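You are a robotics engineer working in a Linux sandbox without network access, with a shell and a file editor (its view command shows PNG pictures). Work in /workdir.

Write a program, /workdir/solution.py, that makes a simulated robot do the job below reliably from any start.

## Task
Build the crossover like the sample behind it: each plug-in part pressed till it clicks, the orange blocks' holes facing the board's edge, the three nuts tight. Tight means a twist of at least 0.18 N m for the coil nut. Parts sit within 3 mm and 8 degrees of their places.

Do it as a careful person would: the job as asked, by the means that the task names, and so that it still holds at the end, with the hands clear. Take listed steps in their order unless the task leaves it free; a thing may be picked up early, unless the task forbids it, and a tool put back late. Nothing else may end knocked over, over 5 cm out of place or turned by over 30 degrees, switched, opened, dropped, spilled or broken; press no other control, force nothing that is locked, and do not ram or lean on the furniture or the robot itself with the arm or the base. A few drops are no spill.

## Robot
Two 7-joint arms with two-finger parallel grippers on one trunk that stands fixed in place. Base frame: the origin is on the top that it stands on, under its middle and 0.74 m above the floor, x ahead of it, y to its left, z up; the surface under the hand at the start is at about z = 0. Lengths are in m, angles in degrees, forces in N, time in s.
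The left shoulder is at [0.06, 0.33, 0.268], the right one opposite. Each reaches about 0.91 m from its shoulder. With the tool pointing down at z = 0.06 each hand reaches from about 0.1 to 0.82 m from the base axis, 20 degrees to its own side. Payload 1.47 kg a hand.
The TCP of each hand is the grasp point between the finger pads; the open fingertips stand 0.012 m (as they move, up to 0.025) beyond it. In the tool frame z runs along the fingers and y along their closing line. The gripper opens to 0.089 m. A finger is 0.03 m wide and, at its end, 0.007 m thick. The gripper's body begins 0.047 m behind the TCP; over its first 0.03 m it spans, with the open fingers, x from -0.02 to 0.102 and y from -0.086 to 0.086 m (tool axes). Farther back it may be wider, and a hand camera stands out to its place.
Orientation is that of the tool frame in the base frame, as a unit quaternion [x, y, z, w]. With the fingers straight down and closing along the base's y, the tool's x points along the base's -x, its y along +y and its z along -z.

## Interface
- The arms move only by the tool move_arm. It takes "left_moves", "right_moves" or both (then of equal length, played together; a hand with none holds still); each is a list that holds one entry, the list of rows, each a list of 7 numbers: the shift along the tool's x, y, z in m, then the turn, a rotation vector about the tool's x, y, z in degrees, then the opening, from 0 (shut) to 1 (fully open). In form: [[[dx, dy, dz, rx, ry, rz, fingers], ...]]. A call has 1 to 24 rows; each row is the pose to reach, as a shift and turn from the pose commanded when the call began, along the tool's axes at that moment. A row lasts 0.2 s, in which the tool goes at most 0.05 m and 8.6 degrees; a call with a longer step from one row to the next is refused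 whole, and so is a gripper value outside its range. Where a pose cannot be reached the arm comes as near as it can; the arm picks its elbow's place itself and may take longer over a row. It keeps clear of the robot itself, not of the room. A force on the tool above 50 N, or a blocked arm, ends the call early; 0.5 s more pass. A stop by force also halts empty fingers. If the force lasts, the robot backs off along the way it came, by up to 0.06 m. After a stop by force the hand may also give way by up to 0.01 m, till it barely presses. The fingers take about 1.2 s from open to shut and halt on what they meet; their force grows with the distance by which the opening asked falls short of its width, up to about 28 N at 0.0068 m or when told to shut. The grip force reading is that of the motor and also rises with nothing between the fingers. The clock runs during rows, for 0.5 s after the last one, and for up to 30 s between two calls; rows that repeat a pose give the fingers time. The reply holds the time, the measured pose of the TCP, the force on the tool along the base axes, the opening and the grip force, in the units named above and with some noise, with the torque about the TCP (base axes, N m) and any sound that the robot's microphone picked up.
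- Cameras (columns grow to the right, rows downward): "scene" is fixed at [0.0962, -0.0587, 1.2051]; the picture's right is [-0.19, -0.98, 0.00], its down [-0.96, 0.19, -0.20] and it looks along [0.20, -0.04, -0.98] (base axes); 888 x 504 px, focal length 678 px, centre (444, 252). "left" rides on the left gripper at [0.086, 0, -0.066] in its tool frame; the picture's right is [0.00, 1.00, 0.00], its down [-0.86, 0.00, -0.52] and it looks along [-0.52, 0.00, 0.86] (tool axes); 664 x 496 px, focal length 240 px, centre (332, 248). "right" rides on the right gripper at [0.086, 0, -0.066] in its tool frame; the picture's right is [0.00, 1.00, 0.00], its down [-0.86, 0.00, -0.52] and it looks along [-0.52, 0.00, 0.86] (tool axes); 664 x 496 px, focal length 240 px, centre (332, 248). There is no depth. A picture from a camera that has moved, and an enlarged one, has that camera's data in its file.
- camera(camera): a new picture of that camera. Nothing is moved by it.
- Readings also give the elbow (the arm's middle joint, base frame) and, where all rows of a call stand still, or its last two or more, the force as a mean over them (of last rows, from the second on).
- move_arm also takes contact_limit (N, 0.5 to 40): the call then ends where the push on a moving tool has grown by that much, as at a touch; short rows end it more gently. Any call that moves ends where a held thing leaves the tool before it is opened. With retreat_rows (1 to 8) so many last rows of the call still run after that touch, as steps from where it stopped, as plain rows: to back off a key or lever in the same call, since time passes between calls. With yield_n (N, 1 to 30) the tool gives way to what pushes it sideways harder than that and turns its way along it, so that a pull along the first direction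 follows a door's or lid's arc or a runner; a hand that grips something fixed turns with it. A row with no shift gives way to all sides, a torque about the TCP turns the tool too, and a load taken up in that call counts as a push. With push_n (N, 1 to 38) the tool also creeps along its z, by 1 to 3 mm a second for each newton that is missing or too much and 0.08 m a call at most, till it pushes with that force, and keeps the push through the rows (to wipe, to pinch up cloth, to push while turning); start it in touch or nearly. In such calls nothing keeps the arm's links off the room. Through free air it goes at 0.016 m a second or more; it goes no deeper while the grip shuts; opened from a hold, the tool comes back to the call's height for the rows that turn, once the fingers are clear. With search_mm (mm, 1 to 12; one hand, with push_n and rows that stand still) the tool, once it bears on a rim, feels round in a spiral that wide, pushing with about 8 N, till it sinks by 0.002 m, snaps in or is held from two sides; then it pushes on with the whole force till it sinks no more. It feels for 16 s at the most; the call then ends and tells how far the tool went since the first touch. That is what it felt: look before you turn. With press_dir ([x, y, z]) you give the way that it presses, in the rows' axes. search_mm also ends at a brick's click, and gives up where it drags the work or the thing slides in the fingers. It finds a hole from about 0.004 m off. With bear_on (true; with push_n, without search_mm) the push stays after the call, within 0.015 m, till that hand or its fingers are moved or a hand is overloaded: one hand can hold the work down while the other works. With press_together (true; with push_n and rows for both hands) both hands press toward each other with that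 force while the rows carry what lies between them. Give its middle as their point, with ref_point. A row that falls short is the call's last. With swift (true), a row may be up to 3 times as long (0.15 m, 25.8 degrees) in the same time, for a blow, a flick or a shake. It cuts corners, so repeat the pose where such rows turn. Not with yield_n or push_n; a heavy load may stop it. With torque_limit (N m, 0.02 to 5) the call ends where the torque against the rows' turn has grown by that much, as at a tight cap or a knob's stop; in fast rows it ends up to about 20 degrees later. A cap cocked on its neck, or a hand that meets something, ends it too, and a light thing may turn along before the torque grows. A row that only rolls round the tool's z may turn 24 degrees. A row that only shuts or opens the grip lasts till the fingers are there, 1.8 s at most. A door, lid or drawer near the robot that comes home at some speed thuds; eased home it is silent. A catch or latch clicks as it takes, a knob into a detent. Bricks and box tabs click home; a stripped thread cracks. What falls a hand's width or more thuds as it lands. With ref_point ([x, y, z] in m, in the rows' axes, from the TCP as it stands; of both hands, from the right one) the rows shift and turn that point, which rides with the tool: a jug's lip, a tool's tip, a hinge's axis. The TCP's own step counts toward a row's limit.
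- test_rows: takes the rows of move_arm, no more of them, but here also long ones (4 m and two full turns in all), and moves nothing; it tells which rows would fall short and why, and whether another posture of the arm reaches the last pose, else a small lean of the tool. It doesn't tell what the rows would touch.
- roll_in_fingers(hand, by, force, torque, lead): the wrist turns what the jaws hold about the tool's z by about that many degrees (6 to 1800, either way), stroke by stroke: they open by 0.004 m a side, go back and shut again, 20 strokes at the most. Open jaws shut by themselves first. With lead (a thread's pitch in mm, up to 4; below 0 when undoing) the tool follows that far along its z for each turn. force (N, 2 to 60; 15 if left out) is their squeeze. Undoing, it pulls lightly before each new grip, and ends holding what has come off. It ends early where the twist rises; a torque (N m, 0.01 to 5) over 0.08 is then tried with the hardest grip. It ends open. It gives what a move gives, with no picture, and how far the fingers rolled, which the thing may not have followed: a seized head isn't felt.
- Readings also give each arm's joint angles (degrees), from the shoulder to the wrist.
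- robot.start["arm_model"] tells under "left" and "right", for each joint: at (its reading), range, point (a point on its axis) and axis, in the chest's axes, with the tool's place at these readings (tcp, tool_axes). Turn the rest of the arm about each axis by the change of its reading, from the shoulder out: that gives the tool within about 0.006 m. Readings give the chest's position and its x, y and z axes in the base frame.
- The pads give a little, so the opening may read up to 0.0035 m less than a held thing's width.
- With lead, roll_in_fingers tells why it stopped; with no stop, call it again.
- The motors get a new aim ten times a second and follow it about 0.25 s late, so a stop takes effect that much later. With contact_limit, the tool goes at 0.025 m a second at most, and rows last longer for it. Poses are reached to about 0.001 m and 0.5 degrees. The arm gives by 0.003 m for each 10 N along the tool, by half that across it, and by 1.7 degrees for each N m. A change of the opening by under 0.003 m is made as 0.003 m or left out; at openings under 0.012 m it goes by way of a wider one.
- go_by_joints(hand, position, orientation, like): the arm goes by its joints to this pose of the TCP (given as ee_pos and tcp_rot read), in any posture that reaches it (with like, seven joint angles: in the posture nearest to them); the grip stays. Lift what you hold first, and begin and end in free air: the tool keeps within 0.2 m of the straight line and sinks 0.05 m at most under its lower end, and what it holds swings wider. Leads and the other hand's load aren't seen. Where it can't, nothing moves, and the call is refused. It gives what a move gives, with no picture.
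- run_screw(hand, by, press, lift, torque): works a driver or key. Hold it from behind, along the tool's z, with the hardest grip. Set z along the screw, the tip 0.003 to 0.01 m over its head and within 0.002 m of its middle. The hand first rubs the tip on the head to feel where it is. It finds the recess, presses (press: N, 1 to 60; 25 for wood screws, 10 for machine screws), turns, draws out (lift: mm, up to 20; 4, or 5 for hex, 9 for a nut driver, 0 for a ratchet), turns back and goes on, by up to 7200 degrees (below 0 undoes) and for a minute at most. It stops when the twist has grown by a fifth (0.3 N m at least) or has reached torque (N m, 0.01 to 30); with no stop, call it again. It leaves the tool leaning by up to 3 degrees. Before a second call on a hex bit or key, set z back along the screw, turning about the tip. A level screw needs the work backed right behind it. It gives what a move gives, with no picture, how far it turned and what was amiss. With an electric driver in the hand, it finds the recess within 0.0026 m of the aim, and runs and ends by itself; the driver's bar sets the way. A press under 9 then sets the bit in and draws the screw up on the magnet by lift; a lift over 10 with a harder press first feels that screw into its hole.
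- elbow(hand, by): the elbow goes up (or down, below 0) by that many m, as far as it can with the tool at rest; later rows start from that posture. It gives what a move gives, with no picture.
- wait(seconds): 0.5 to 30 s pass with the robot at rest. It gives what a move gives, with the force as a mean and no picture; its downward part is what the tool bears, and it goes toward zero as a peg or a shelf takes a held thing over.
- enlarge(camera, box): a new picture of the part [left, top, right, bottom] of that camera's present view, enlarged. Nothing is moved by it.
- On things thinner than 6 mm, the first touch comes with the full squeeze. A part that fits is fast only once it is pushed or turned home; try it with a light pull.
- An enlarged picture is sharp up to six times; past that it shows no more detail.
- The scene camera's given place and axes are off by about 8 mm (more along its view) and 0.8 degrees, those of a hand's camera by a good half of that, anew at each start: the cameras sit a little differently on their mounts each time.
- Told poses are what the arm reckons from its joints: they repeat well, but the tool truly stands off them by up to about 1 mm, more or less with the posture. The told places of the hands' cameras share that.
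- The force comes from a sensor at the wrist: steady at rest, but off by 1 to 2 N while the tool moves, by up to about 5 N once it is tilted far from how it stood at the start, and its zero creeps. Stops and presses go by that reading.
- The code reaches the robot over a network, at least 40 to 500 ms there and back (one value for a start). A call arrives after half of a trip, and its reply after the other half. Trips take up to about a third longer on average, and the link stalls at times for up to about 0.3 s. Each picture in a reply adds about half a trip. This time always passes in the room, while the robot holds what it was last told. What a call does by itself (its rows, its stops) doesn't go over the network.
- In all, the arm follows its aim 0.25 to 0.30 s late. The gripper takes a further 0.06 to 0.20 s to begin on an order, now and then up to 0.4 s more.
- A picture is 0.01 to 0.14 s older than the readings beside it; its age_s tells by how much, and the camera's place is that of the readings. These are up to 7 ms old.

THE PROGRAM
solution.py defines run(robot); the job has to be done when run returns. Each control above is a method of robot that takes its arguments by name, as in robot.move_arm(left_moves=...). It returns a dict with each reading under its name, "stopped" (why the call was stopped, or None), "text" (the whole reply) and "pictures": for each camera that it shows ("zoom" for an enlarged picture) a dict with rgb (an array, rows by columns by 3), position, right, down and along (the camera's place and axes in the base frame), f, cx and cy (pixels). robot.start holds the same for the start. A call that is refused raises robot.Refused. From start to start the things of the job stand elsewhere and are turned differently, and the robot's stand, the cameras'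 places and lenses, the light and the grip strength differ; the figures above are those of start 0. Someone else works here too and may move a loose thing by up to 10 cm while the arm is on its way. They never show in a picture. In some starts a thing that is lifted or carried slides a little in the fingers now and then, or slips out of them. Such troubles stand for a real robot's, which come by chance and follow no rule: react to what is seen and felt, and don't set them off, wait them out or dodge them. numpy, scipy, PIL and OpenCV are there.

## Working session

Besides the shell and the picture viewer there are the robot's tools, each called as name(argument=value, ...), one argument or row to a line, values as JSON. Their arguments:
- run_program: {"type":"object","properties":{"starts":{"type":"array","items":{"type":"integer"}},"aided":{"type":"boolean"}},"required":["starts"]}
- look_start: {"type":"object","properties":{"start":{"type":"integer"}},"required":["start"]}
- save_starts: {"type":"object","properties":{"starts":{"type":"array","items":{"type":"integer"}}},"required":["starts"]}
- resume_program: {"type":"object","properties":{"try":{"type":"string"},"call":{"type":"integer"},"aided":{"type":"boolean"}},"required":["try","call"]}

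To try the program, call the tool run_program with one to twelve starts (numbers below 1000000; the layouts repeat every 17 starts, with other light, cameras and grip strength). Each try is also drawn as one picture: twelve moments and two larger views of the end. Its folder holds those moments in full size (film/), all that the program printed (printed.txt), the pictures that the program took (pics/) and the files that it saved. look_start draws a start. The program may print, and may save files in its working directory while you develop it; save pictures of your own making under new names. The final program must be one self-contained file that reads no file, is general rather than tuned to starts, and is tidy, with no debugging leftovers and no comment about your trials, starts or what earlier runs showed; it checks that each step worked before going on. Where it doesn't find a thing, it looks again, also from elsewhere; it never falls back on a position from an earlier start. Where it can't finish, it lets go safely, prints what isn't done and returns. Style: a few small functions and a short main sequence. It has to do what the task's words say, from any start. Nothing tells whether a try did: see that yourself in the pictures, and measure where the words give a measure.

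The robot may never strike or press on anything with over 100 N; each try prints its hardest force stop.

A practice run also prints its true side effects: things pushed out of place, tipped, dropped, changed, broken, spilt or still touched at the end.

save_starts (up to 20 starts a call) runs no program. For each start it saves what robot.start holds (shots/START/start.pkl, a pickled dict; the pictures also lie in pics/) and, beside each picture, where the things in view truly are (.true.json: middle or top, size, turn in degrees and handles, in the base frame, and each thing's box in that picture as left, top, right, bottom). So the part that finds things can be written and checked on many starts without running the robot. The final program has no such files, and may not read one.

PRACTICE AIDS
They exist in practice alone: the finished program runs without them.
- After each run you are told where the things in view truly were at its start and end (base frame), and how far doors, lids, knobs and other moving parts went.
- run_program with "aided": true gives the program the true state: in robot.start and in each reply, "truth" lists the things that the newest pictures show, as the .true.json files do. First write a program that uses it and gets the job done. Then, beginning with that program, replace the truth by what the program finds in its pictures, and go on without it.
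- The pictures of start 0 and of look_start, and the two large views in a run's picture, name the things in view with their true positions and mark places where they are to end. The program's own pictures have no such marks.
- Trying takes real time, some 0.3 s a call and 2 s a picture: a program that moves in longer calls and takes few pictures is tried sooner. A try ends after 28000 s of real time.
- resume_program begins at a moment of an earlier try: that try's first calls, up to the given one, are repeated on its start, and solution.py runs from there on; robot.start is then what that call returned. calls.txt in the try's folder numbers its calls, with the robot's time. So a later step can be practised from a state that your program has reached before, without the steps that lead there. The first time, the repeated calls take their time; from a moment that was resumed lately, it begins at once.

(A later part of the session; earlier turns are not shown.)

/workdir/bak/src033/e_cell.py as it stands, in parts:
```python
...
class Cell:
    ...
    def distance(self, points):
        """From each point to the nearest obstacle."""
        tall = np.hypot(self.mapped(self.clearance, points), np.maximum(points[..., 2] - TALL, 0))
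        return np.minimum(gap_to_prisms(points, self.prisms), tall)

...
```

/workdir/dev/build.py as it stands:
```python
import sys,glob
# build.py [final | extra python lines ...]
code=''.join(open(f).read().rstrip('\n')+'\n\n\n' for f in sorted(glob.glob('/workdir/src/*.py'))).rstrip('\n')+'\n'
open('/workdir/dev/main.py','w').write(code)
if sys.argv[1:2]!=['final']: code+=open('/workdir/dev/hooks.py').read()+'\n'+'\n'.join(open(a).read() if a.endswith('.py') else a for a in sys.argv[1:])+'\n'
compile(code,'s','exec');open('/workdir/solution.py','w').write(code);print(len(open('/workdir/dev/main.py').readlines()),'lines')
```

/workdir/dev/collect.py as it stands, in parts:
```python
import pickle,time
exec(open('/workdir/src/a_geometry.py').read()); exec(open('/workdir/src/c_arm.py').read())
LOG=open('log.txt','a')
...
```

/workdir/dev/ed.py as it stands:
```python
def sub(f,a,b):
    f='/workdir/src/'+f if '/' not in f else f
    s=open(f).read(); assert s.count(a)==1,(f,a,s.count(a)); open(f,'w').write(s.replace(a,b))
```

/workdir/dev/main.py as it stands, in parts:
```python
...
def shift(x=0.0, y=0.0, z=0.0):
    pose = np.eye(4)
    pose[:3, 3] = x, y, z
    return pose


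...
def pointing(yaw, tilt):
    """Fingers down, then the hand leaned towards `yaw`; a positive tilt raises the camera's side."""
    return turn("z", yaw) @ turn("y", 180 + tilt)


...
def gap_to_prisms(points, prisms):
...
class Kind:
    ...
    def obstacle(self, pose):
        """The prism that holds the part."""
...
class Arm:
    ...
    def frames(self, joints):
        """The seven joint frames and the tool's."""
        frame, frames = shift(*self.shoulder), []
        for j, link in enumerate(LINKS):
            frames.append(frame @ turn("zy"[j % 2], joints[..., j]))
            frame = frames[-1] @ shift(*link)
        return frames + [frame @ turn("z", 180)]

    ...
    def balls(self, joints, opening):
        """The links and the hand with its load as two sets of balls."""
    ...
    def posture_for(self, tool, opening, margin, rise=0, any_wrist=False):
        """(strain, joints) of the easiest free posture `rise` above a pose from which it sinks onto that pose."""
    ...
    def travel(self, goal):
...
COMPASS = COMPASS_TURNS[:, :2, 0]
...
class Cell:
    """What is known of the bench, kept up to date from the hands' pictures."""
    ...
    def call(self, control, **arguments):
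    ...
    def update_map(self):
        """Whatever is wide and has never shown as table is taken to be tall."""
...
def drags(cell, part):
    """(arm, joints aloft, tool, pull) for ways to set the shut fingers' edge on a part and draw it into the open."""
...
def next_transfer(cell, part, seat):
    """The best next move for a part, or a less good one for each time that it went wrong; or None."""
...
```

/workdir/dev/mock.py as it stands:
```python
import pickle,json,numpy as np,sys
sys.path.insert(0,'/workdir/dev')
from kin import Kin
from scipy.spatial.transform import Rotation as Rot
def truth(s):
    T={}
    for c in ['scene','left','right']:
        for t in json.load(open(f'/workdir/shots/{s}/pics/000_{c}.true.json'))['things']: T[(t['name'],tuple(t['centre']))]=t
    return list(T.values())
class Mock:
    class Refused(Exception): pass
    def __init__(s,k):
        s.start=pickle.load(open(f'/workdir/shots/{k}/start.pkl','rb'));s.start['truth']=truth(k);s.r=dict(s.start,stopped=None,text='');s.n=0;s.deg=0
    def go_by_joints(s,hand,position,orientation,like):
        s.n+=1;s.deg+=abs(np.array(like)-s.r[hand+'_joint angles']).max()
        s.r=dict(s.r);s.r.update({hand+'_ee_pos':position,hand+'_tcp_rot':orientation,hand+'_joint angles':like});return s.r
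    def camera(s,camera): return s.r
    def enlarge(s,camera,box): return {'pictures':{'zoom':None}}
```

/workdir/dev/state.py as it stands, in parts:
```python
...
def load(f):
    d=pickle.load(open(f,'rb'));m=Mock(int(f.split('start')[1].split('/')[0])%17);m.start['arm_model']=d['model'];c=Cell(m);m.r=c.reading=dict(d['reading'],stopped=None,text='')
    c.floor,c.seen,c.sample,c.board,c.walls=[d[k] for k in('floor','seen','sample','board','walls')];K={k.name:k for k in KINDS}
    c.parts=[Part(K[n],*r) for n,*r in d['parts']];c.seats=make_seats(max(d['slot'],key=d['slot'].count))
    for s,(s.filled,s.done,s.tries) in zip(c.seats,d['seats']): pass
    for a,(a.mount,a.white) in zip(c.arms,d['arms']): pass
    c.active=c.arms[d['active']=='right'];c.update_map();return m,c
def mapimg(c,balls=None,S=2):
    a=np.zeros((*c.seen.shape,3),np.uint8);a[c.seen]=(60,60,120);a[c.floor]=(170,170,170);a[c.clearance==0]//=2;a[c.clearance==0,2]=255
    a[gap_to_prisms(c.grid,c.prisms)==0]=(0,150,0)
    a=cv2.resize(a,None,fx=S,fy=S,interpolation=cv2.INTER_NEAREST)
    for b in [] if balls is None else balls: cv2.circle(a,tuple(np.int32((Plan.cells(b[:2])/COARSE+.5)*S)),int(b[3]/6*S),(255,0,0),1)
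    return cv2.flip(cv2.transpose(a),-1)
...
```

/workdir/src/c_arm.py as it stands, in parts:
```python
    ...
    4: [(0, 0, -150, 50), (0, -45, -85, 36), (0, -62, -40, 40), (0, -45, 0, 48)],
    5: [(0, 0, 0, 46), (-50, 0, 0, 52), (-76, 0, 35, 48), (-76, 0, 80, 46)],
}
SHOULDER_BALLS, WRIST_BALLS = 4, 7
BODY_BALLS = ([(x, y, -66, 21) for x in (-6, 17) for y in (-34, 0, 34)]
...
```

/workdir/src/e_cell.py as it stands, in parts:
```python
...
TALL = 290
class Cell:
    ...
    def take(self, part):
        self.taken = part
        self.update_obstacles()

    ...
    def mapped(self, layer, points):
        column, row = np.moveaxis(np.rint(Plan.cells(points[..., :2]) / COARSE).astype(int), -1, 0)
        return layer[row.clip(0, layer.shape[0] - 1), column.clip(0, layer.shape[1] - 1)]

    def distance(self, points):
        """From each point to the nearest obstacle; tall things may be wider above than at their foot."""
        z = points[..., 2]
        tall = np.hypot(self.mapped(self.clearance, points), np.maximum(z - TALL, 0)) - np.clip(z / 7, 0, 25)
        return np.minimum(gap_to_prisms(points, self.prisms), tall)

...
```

run_program(
  starts=[0],
  aided=true,
)

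```text
start 0: the program crashed; ended at 10 s after 5 calls; force stops 0; side effects: none; picture: runs/034_start0/film.png
truly, at the start (base frame, m): crossover board middle [0.253, -0.121, 0.026], turned -89.0 degrees; large coil middle [0.107, -0.129, 0.016], turned -177.0 degrees; medium coil middle [0.178, 0.098, 0.014], turned 33.0 degrees; small coil middle [0.165, 0.265, 0.011], turned 178.0 degrees; coil nut middle [0.372, 0.061, 0.009], turned -75.0 degrees; coil nut middle [0.272, 0.158, 0.009], turned -109.0 degrees; coil nut middle [0.401, 0.27, 0.009], turned -167.0 degrees; round capacitor middle [0.339, -0.521, 0.013], turned 37.0 degrees; film capacitor middle [0.371, -0.349, 0.009], turned 159.0 degrees; film capacitor middle [0.423, -0.497, 0.007], turned -168.0 degrees; power resistor middle [0.153, -0.379, 0.006], turned -31.0 degrees; power resistor middle [0.429, 0.182, 0.006], turned -16.0 degrees; terminal block middle [0.107, -0.243, 0.011], turned -88.0 degrees; terminal block middle [0.278, -0.323, 0.011], turned -101.0 degrees; terminal block middle [0.295, -0.366, 0.008], turned -167.0 degrees; level link middle [0.349, -0.585, 0.007], turned -33.0 degrees
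truly, at the end (base frame, m): crossover board middle [0.253, -0.121, 0.026], turned -89.0 degrees; large coil middle [0.107, -0.129, 0.016], turned -177.0 degrees; medium coil middle [0.178, 0.098, 0.014], turned 33.0 degrees; small coil middle [0.165, 0.265, 0.011], turned 178.0 degrees; coil nut middle [0.372, 0.061, 0.009], turned -75.0 degrees; coil nut middle [0.272, 0.158, 0.009], turned -109.0 degrees; coil nut middle [0.401, 0.27, 0.009], turned -167.0 degrees; round capacitor middle [0.339, -0.521, 0.013], turned 37.0 degrees; film capacitor middle [0.371, -0.349, 0.009], turned 159.0 degrees; film capacitor middle [0.423, -0.497, 0.007], turned -168.0 degrees; power resistor middle [0.153, -0.379, 0.006], turned -31.0 degrees; power resistor middle [0.429, 0.182, 0.006], turned -16.0 degrees; terminal block middle [0.107, -0.243, 0.011], turned -88.0 degrees; terminal block middle [0.278, -0.323, 0.011], turned -101.0 degrees; terminal block middle [0.295, -0.366, 0.008], turned -167.0 degrees; sample crossover middle [0.549, -0.1, 0.082], turned -77.0 degrees
solution.py:870: RuntimeWarning: overflow encountered in multiply
  self.clearance = np.maximum(cv2.distanceTransform(1 - tall, cv2.DIST_L2, 5) * step - 10, 0)
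Traceback (most recent call last):
  File "solution.py", line 1661, in run
    L.travel(L.posture_for(pose,60,5)[1]); c.call('wait',seconds=0.5)
             ~~~~~~~~~~~~~~~~~~~~~~~~^^^
TypeError: 'NoneType' object is not subscriptable
```

```bash
cd /workdir; cat > dev/exp_wrist.py <<'E'
def run(robot):
    c=Cell(robot); L,R=c.arms; c.active=R; c.floor[:]=True; c.floor[:20]=False; c.update_map()
    R.travel(R.posture_for(shift(400,-150,330)@pointing(90,-35),60,5)[1])
    for i,(yaw,tilt) in enumerate(((0,0),(0,-40),(0,25),(90,0),(180,20))):
        pose=shift(400,230,440)@pointing(yaw,tilt)@shift(z=247)
        f=L.posture_for(pose,60,5)
        if not f: print(i,'none'); continue
        L.travel(f[1]); c.call('wait',seconds=0.5)
        p=c.call('camera',camera='right')['pictures']['right']
        _pickle.dump((p,L.joints,L.frames(L.joints),L.balls(L.joints,89),L.signs),open(f'w{i}.pkl','wb'))
E
python dev/build.py dev/exp_wrist.py; cat > /tmp/t.py <<'E'
import sys;sys.path.insert(0,'/workdir/dev')
from state import *
c=Cell(Mock(0)); L,R=c.arms; c.floor[:]=True; c.floor[:20]=False; c.update_map()
print(R.posture_for(shift(400,-150,330)@pointing(90,-35),60,5))
for i,(yaw,tilt) in enumerate(((0,0),(0,-40),(0,25),(90,0),(180,20))):
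    print(L.posture_for(shift(400,230,440)@pointing(yaw,tilt)@shift(z=247),60,5))
E
python /tmp/t.py
```

```text
1567 lines
(np.float64(78.36967983258171), array([ 52.5, -34. , -34.2, 134.4,  15.9,  62.3, 105. ]))
(np.float64(72.14906150109022), array([-39. , -21.6,  21.3, 142.9,   9.1,  57.6, 156. ]))
(np.float64(49.84008698033618), array([ -8.3, -12.4,  -1.6, 142.9,  31.7,  11.6, 141. ]))
(np.float64(71.20393234192355), array([-38.1, -22.1,  19.5, 138.4,  -1.7,  86. , 159. ]))
(np.float64(30.70189886477071), array([-21.4, -20.1,   4.7, 143.1,   1.9,  57. ,  72. ]))
(np.float64(46.34171532245806), array([-13.3, -17.1,  -1.5, 144.7,   8.4,  33.2, -21. ]))
```

run_program(
  starts=[0],
  aided=true,
)

```text
start 0: the program ran to its end; ended at 23 s after 16 calls; force stops 0; side effects: none; picture: runs/035_start0/film.png
truly, at the start (base frame, m): crossover board middle [0.253, -0.121, 0.026], turned -89.0 degrees; large coil middle [0.107, -0.129, 0.016], turned -177.0 degrees; medium coil middle [0.178, 0.098, 0.014], turned 33.0 degrees; small coil middle [0.165, 0.265, 0.011], turned 178.0 degrees; coil nut middle [0.372, 0.061, 0.009], turned -75.0 degrees; coil nut middle [0.272, 0.158, 0.009], turned -109.0 degrees; coil nut middle [0.401, 0.27, 0.009], turned -167.0 degrees; round capacitor middle [0.339, -0.521, 0.013], turned 37.0 degrees; film capacitor middle [0.371, -0.349, 0.009], turned 159.0 degrees; film capacitor middle [0.423, -0.497, 0.007], turned -168.0 degrees; power resistor middle [0.153, -0.379, 0.006], turned -31.0 degrees; power resistor middle [0.429, 0.182, 0.006], turned -16.0 degrees; terminal block middle [0.107, -0.243, 0.011], turned -88.0 degrees; terminal block middle [0.278, -0.323, 0.011], turned -101.0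 degrees; terminal block middle [0.295, -0.366, 0.008], turned -167.0 degrees; level link middle [0.349, -0.585, 0.007], turned -33.0 degrees
truly, at the end (base frame, m): crossover board middle [0.253, -0.121, 0.026], turned -89.0 degrees; large coil middle [0.107, -0.129, 0.016], turned -177.0 degrees; medium coil middle [0.178, 0.098, 0.014], turned 33.0 degrees; small coil middle [0.165, 0.265, 0.011], turned 178.0 degrees; coil nut middle [0.372, 0.061, 0.009], turned -75.0 degrees; coil nut middle [0.272, 0.158, 0.009], turned -109.0 degrees; coil nut middle [0.401, 0.27, 0.009], turned -167.0 degrees; round capacitor middle [0.339, -0.521, 0.013], turned 37.0 degrees; film capacitor middle [0.371, -0.349, 0.009], turned 159.0 degrees; film capacitor middle [0.423, -0.497, 0.007], turned -168.0 degrees; power resistor middle [0.153, -0.379, 0.006], turned -31.0 degrees; power resistor middle [0.429, 0.182, 0.006], turned -16.0 degrees; terminal block middle [0.107, -0.243, 0.011], turned -88.0 degrees; terminal block middle [0.278, -0.323, 0.011], turned -101.0 degrees; terminal block middle [0.295, -0.366, 0.008], turned -167.0 degrees; level link middle [0.349, -0.585, 0.007], turned -33.0 degrees
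```

```bash
cd /workdir; cat > dev/wrist_view.py <<'E'
import sys,glob;sys.path.insert(0,'/workdir/dev')
from state import *
c=Cell(Mock(0));L=c.arms[0];ims=[]
for f in sorted(glob.glob('/workdir/runs/035_start0/w*.pkl')):
    j,q,fr,(l,h),sg=pickle.load(open(f,'rb'));L.signs=sg;l,h=L.balls(q,89)
    a=cv2.resize(np.ascontiguousarray(j['rgb'][...,::-1]),None,fx=3,fy=3,interpolation=cv2.INTER_CUBIC)
    R=np.array([j['right'],j['down'],j['along']])
    for k,b in enumerate(np.r_[l[8:],h[h[:,3]>15]]):
        ray=b[:3]-1e3*np.array(j['position']);ac=np.linalg.svd(ray[None])[2][1:]
        p=(ray+b[3]*COMPASS@ac)@R.T;cv2.polylines(a,[np.int32(3*(p[:,:2]/p[:,2:]*j['f']+[j['cx'],j['cy']]))],True,(0,0,255),1)
    p=(l[15,:3]-1e3*np.array(j['position']))@R.T;u=np.int32(3*(p[:2]/p[2]*j['f']+[j['cx'],j['cy']]))
    a=cv2.copyMakeBorder(a,300,300,300,300,0);ims.append(a[u[1]+100:u[1]+680,u[0]-20:u[0]+620])
ims.append(ims[0]*0)
cv2.imwrite('/tmp/a.png',np.vstack([np.hstack(ims[:3]),np.hstack(ims[3:6])]))
E
python dev/wrist_view.py
```

```text
(no output)
```

View /tmp/a.png

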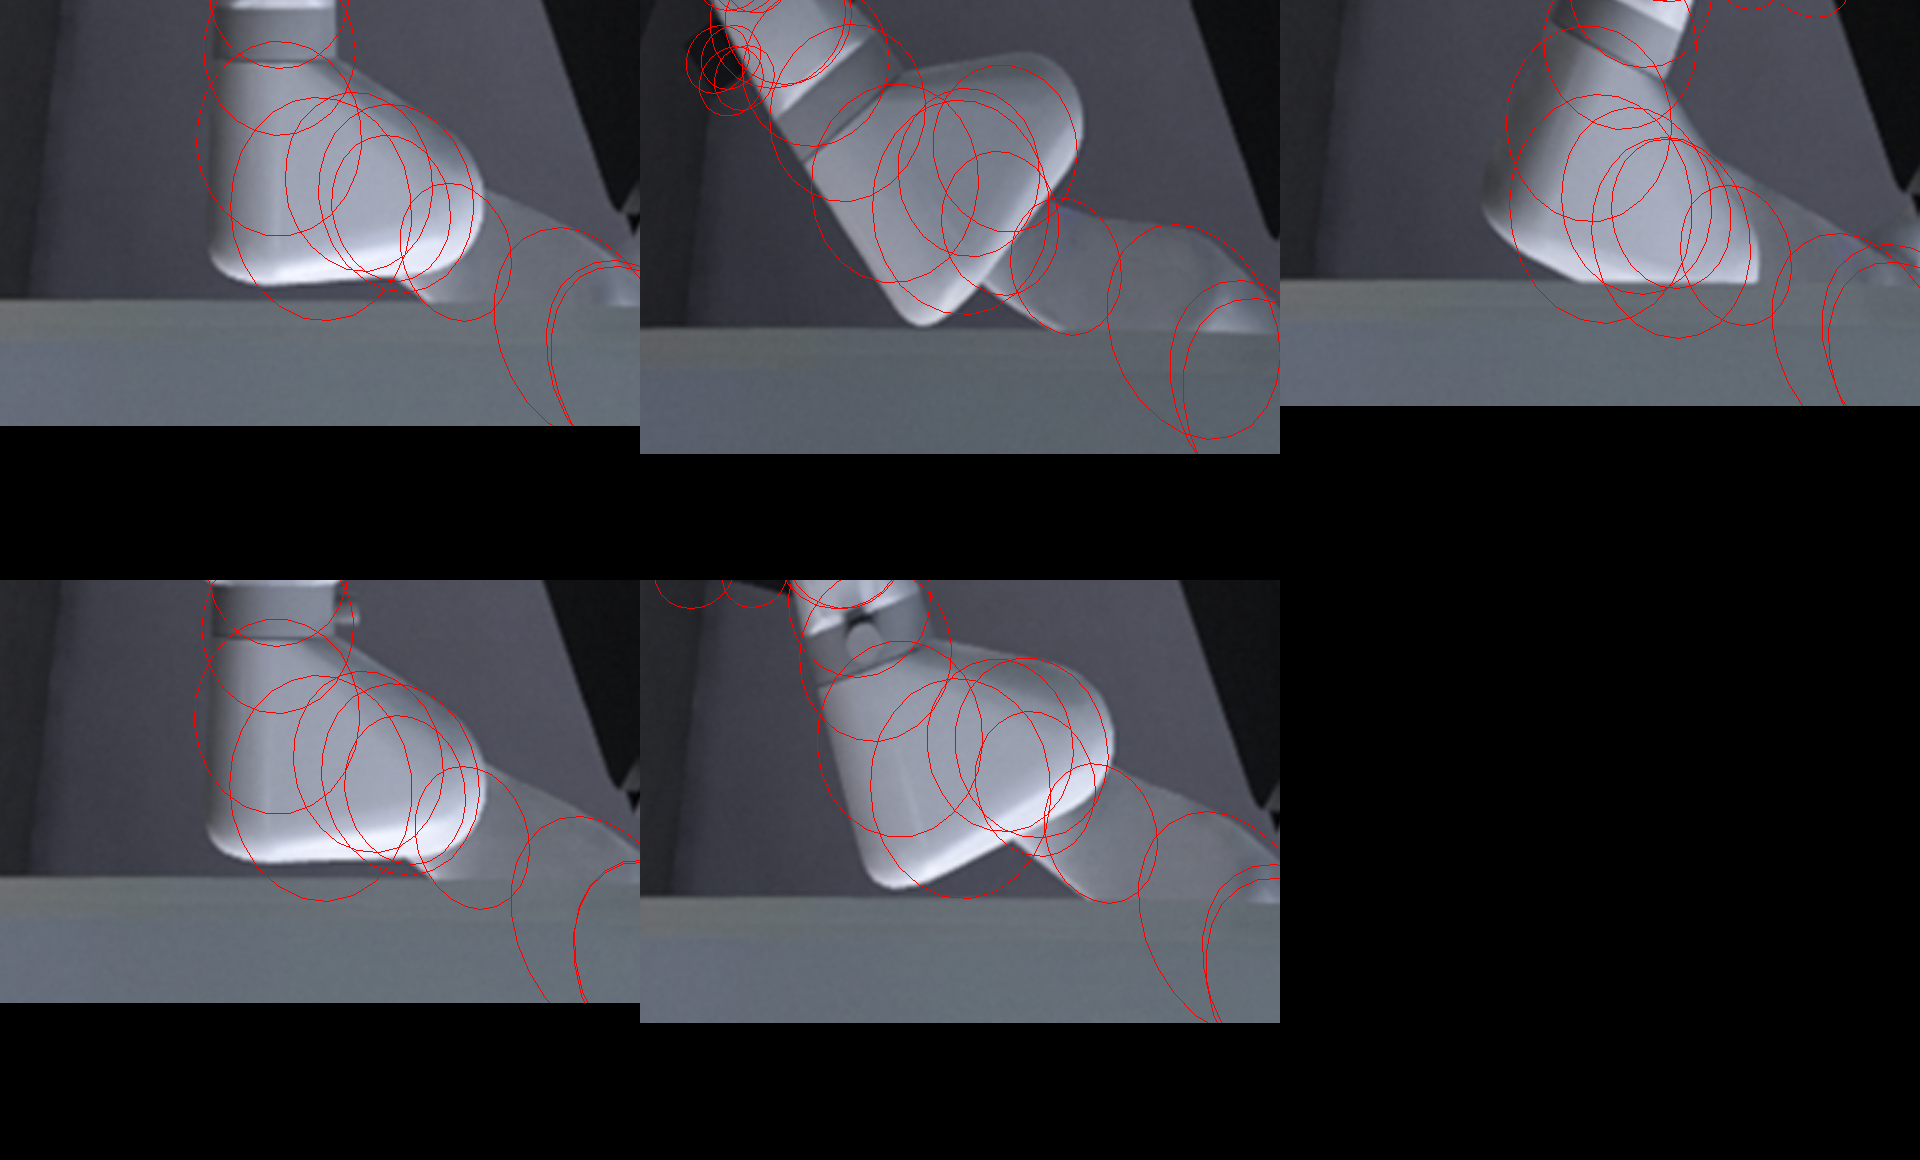

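```bash
cd /workdir/dev; python - <<'E'
from ed import sub
sub('c_arm.py',"5: [(0, 0, 0, 46), (-50, 0, 0, 52), (-76, 0, 35, 48), (-76, 0, 80, 46)],","5: [(0, 0, 0, 48), (-40, 0, 5, 48), (-80, 0, 0, 47), (-76, 0, 40, 46), (-76, 0, 80, 46)],")
sub('c_arm.py',"SHOULDER_BALLS, WRIST_BALLS = 4, 7","SHOULDER_BALLS, WRIST_BALLS = 4, 8")
sub('e_cell.py','''        """From each point to the nearest obstacle; tall things may be wider above than at their foot."""
        z = points[..., 2]
        tall = np.hypot(self.mapped(self.clearance, points), np.maximum(z - TALL, 0)) - np.clip(z / 7, 0, 25)
''','''        """From each point to the nearest obstacle; tall things may be wider above than at their foot."""
        z = points[..., 2]
        tall = np.hypot(self.mapped(self.clearance, points), np.maximum(z - TALL, 0)) - np.clip(z / 20, 0, 10)
''')
E
cd ..; python dev/build.py; python dev/wrist_view.py; python - <<'E'
import sys,glob; sys.path.insert(0,'dev')
from state import *
m,c=load('runs/033_start84/s0293.pkl')
a=c.arms[1];l,h=a.balls(a.joints,a.opening)
print((c.distance(l)-l[:,3])[-6:])
for d,xy in (('033_start44',(575,-265)),):
    f=sorted(glob.glob('/workdir/runs/'+d+'/s0*.pkl'))[0]
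    m,c=load(f);p=min(c.parts,key=lambda p:norm(p.pose[:2,3]-xy))
    seat=next(s for s in c.seats if s.kind is p.kind); c.take(p)
    t=next_transfer(c,p,seat)
    print(d,p.kind.name,p.pose[:3,3],p.pose[:3,2],t and (t.pick.flip,t.pick.arm.name,t.pick.joints), next(drags(c,p),None) is not None)
E
```

```text
1567 lines
[ 46.   33.9   4.  -25.    4.7  34.4]
033_start44 round capacitor [ 574.6 -264.6   12.5] [0.1 1.  0. ] None True
```

```bash
cd /workdir; cat > /tmp/t.py <<'E'
import sys,glob;sys.path.insert(0,'/workdir/dev')
from state import *
def mk(mx):
    def old(self,points):
        tall = np.hypot(self.mapped(self.clearance, points), np.maximum(points[..., 2] - TALL, 0))-np.clip(points[...,2]/20,0,mx)
        return np.minimum(gap_to_prisms(points, self.prisms), tall)
    return old
for d,xy in (('033_start44',(575,-265)),):
    f=sorted(glob.glob('/workdir/runs/'+d+'/s0*.pkl'))[0]
    for mx in (0,4,10):
        Cell.distance=mk(mx)
        m,c=load(f);p=min(c.parts,key=lambda p:norm(p.pose[:2,3]-xy))
        seat=next(s for s in c.seats if s.kind is p.kind); c.take(p)
        t=next_transfer(c,p,seat)
        print(mx,t and (t.pick.flip,t.pick.arm.name,t.pick.joints,(p.pose@t.pick.hold)[:3,2]))
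        if t: l,h=t.pick.arm.balls(t.pick.joints,40); im=mapimg(c,np.r_[l,h],3)
print(c.walls)
cv2.imwrite('/tmp/a.png',im)
E
python /tmp/t.py; awk '/== fill/{on=/round/} on && /plan|inspected/' runs/033_start44/log.txt | cut -c1-200
```

```text
0 None
4 None
10 None
[684.6 663.5 638.7]
[331 556s 483r] inspected [ 246.  -236.    12.5] x-174.7 top[-0.1  1.  -0. ] flips 1 [('round cap', array([-0. , -1. ,  0.5]), -85.0, 90)]
[331 556s 485r] plan 1.2s right FLIP tilt 60 w 25/41 to [ 340. -200.] q [135.  25. -71. 147. -11.  75. 147.] [ 25.   7.   8. 131. -10.  71. -12.]
[359 600s 511r] inspected [ 340.3 -199.8   21. ] x-44.7 top[0. 0. 1.] flips 0 [('round cap', array([0.7, 0.8, 0. ]), 51.0, 0)]
[359 600s 512r] plan 0.7s right FIT tilt 0 w 25/41 to [335.4 -82.7] q [ 23. -19.   2. 159.   1.  39.   9.] [ 36.  -8.   6. 147.   1.  41.  33.]
[471 766s 657r] inspected [ 574.3 -265.3   12.5] x173.2 top[0.1 1.  0. ] flips 1 [('round cap', array([-0.3,  0.3,  0.5]), -96.0, 90)]
[471 766s 660r] plan 1.5s right SHIFT tilt 20 w 25/41 to [ 360. -200.] q [ -6.  18.   7. 119.  26.  44.  78.] [ 35. -15.  -2. 157. -32.  40. -69.]
[494 802s 687r] inspected [ 362.2 -198.8   12.5] x38.2 top[ 0.6 -0.8  0. ] flips 1 [('round cap', array([0.8, 0.8, 0.5]), 38.0, 90)]
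[494 802s 689r] plan 1.1s right FLIP tilt 60 w 25/41 to [ 360. -200.] q [ -10.   20.    5.  128.   38.   83. -156.] [ 33.   3.   6. 137. -23.  64. -30.]
[514 834s 709r] inspected [ 359.4 -199.9   21. ] x-8.2 top[0. 0. 1.] flips 0 [('round cap', array([0.6, 0.9, 0. ]), 71.0, 0)]
[514 834s 710r] plan 0.9s right FIT tilt 0 w 25/41 to [329.5 -30.4] q [ 28. -15.  -4. 156.  -2.  39. -27.] [ 23.  -2.  25. 141.   1.  41. -51.]Traceback (most recent call last):
  File "/tmp/t.py", line 18, in <module>
    cv2.imwrite('/tmp/a.png',im)
                             ^^
NameError: name 'im' is not defined. Did you mean: 'm'?
```

View /tmp/a.png

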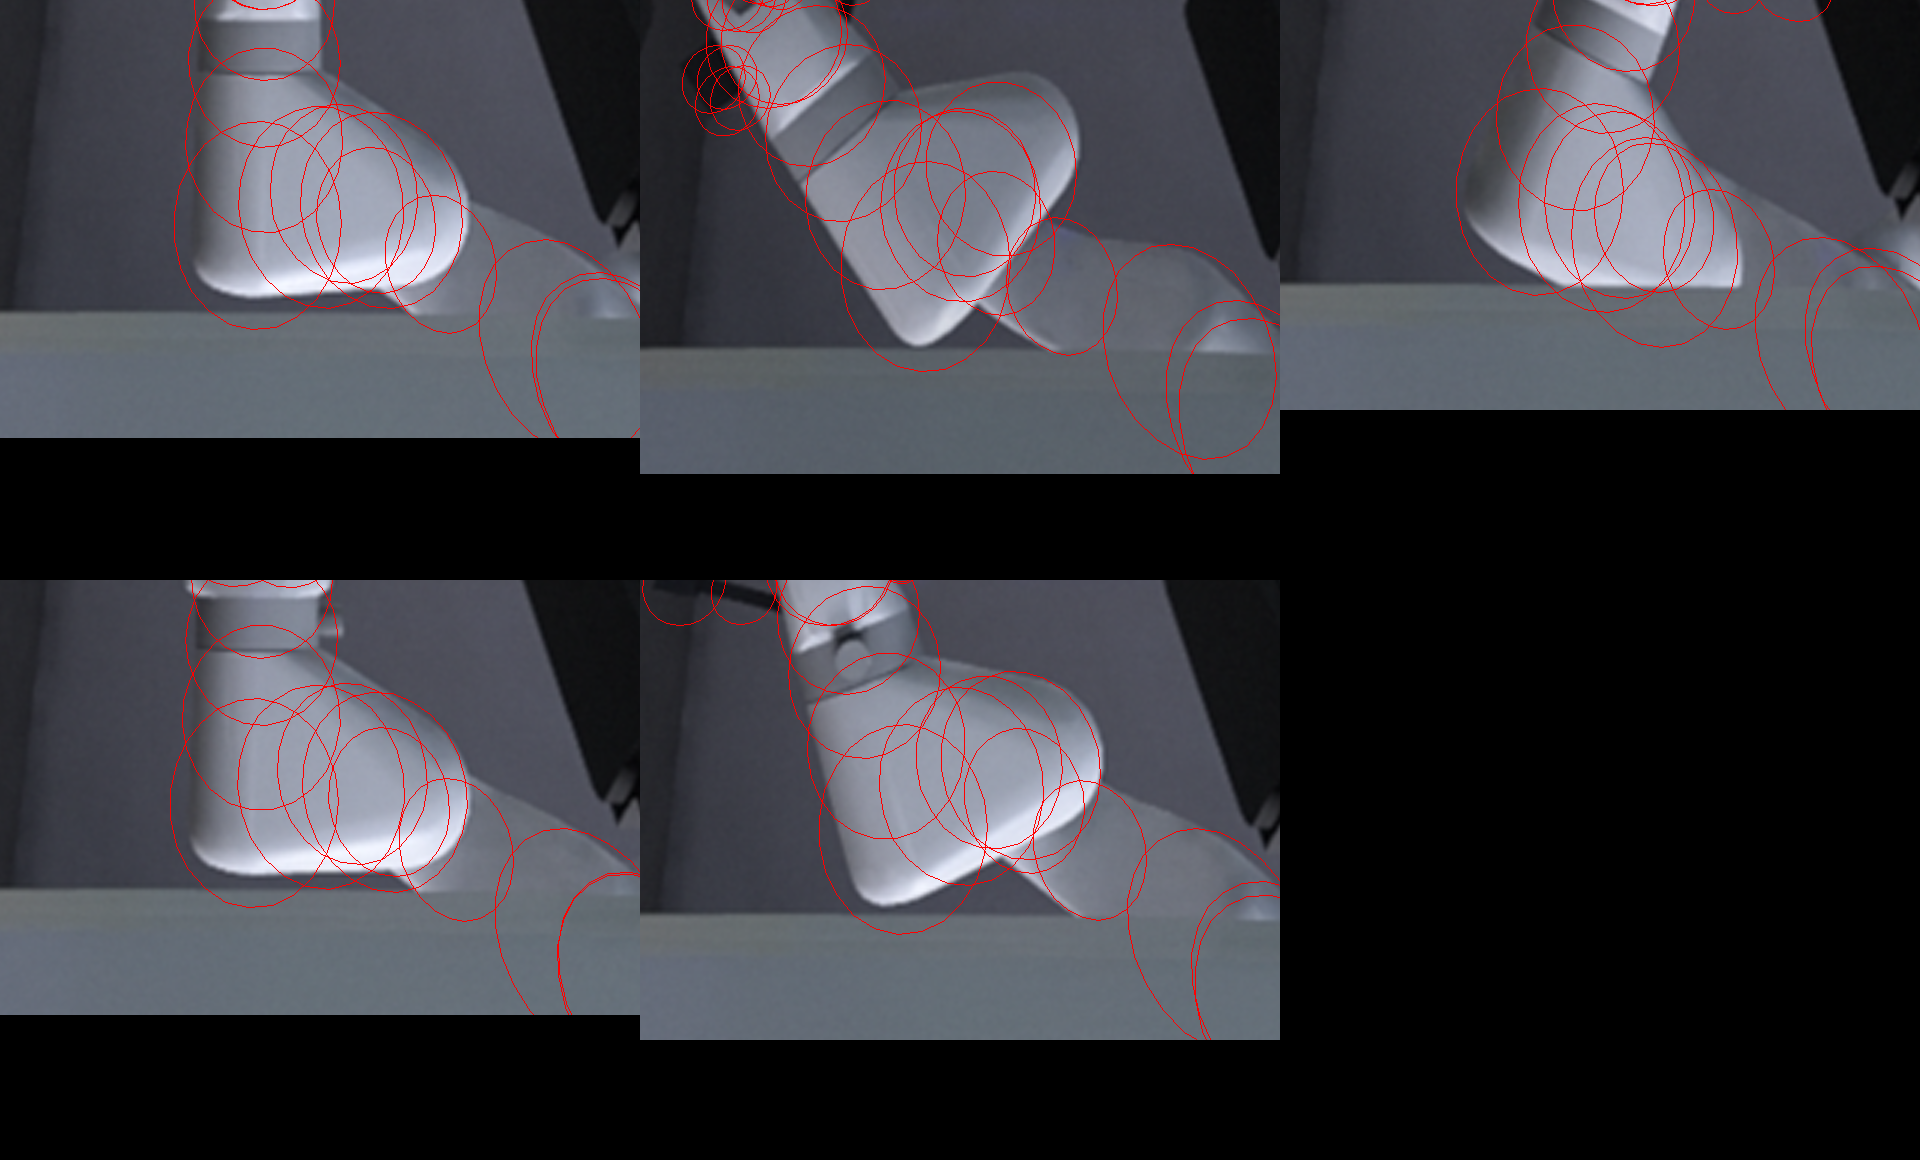

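```bash
cd /workdir/dev; python - <<'E'
from ed import sub
sub('c_arm.py',"5: [(0, 0, 0, 48), (-40, 0, 5, 48), (-80, 0, 0, 47), (-76, 0, 40, 46), (-76, 0, 80, 46)],","5: [(0, 0, 0, 48), (-40, 0, 5, 48), (-80, 0, 2, 43), (-76, 0, 40, 44), (-76, 0, 80, 46)],")
sub('e_cell.py','''        """From each point to the nearest obstacle; tall things may be wider above than at their foot."""
        z = points[..., 2]
        tall = np.hypot(self.mapped(self.clearance, points), np.maximum(z - TALL, 0)) - np.clip(z / 20, 0, 10)
''','''        """From each point to the nearest obstacle."""
        tall = np.hypot(self.mapped(self.clearance, points), np.maximum(points[..., 2] - TALL, 0))
''')
E
cd ..; python dev/build.py; cat > /tmp/t.py <<'E'
import sys,glob;sys.path.insert(0,'/workdir/dev')
from state import *
m,c=load('runs/033_start84/s0293.pkl')
a=c.arms[1];l,h=a.balls(a.joints,a.opening)
print((c.distance(l)-l[:,3])[-6:])
for f in ('s0072','s0466'):
    fs=sorted(glob.glob('/workdir/runs/033_start44/s0*.pkl')); f=min(fs,key=lambda x:abs(int(x[-8:-4])-int(f[1:])))
    m,c=load(f);p=min(c.parts,key=lambda p:norm(p.pose[:2,3]-(575,-265)))
    seat=next(s for s in c.seats if s.kind is p.kind); c.take(p)
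    t=next_transfer(c,p,seat)
    print(f,t and (t.pick.flip,t.pick.arm.name,t.pick.joints,(p.pose@t.pick.hold)[:3,2]))
    l,h=c.arms[1].balls(np.array([-6,18,7,119,26,44,78.]),40); im=mapimg(c,np.r_[l,h],3)
cv2.imwrite('/tmp/a.png',im)
E
python /tmp/t.py
```

```text
1566 lines
[ 56.   43.9  14.  -11.   16.7  43.5]
/workdir/runs/033_start44/s0072.pkl (False, 'right', array([  2.1,  18.3,  -1.9, 118.1,  29.5,  45.2,  75. ]), array([ 0. ,  0.3, -0.9]))
/workdir/runs/033_start44/s0465.pkl (False, 'right', array([  1.8,  18.2,  -1.6, 118.3,  29.4,  45.2,  75. ]), array([ 0. ,  0.3, -0.9]))
```

View /tmp/a.png

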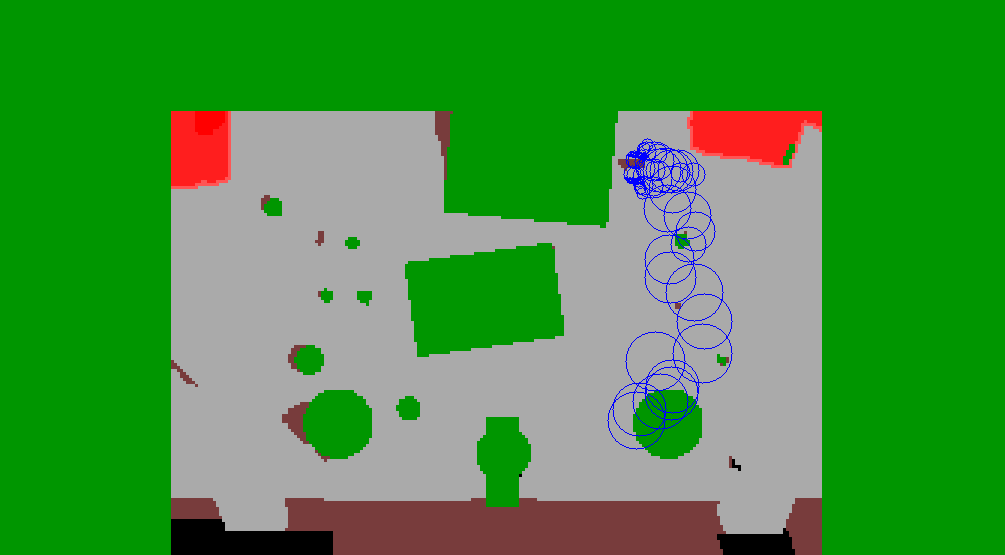

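```bash
cd /workdir
python dev/build.py
```

```text
1566 lines
```

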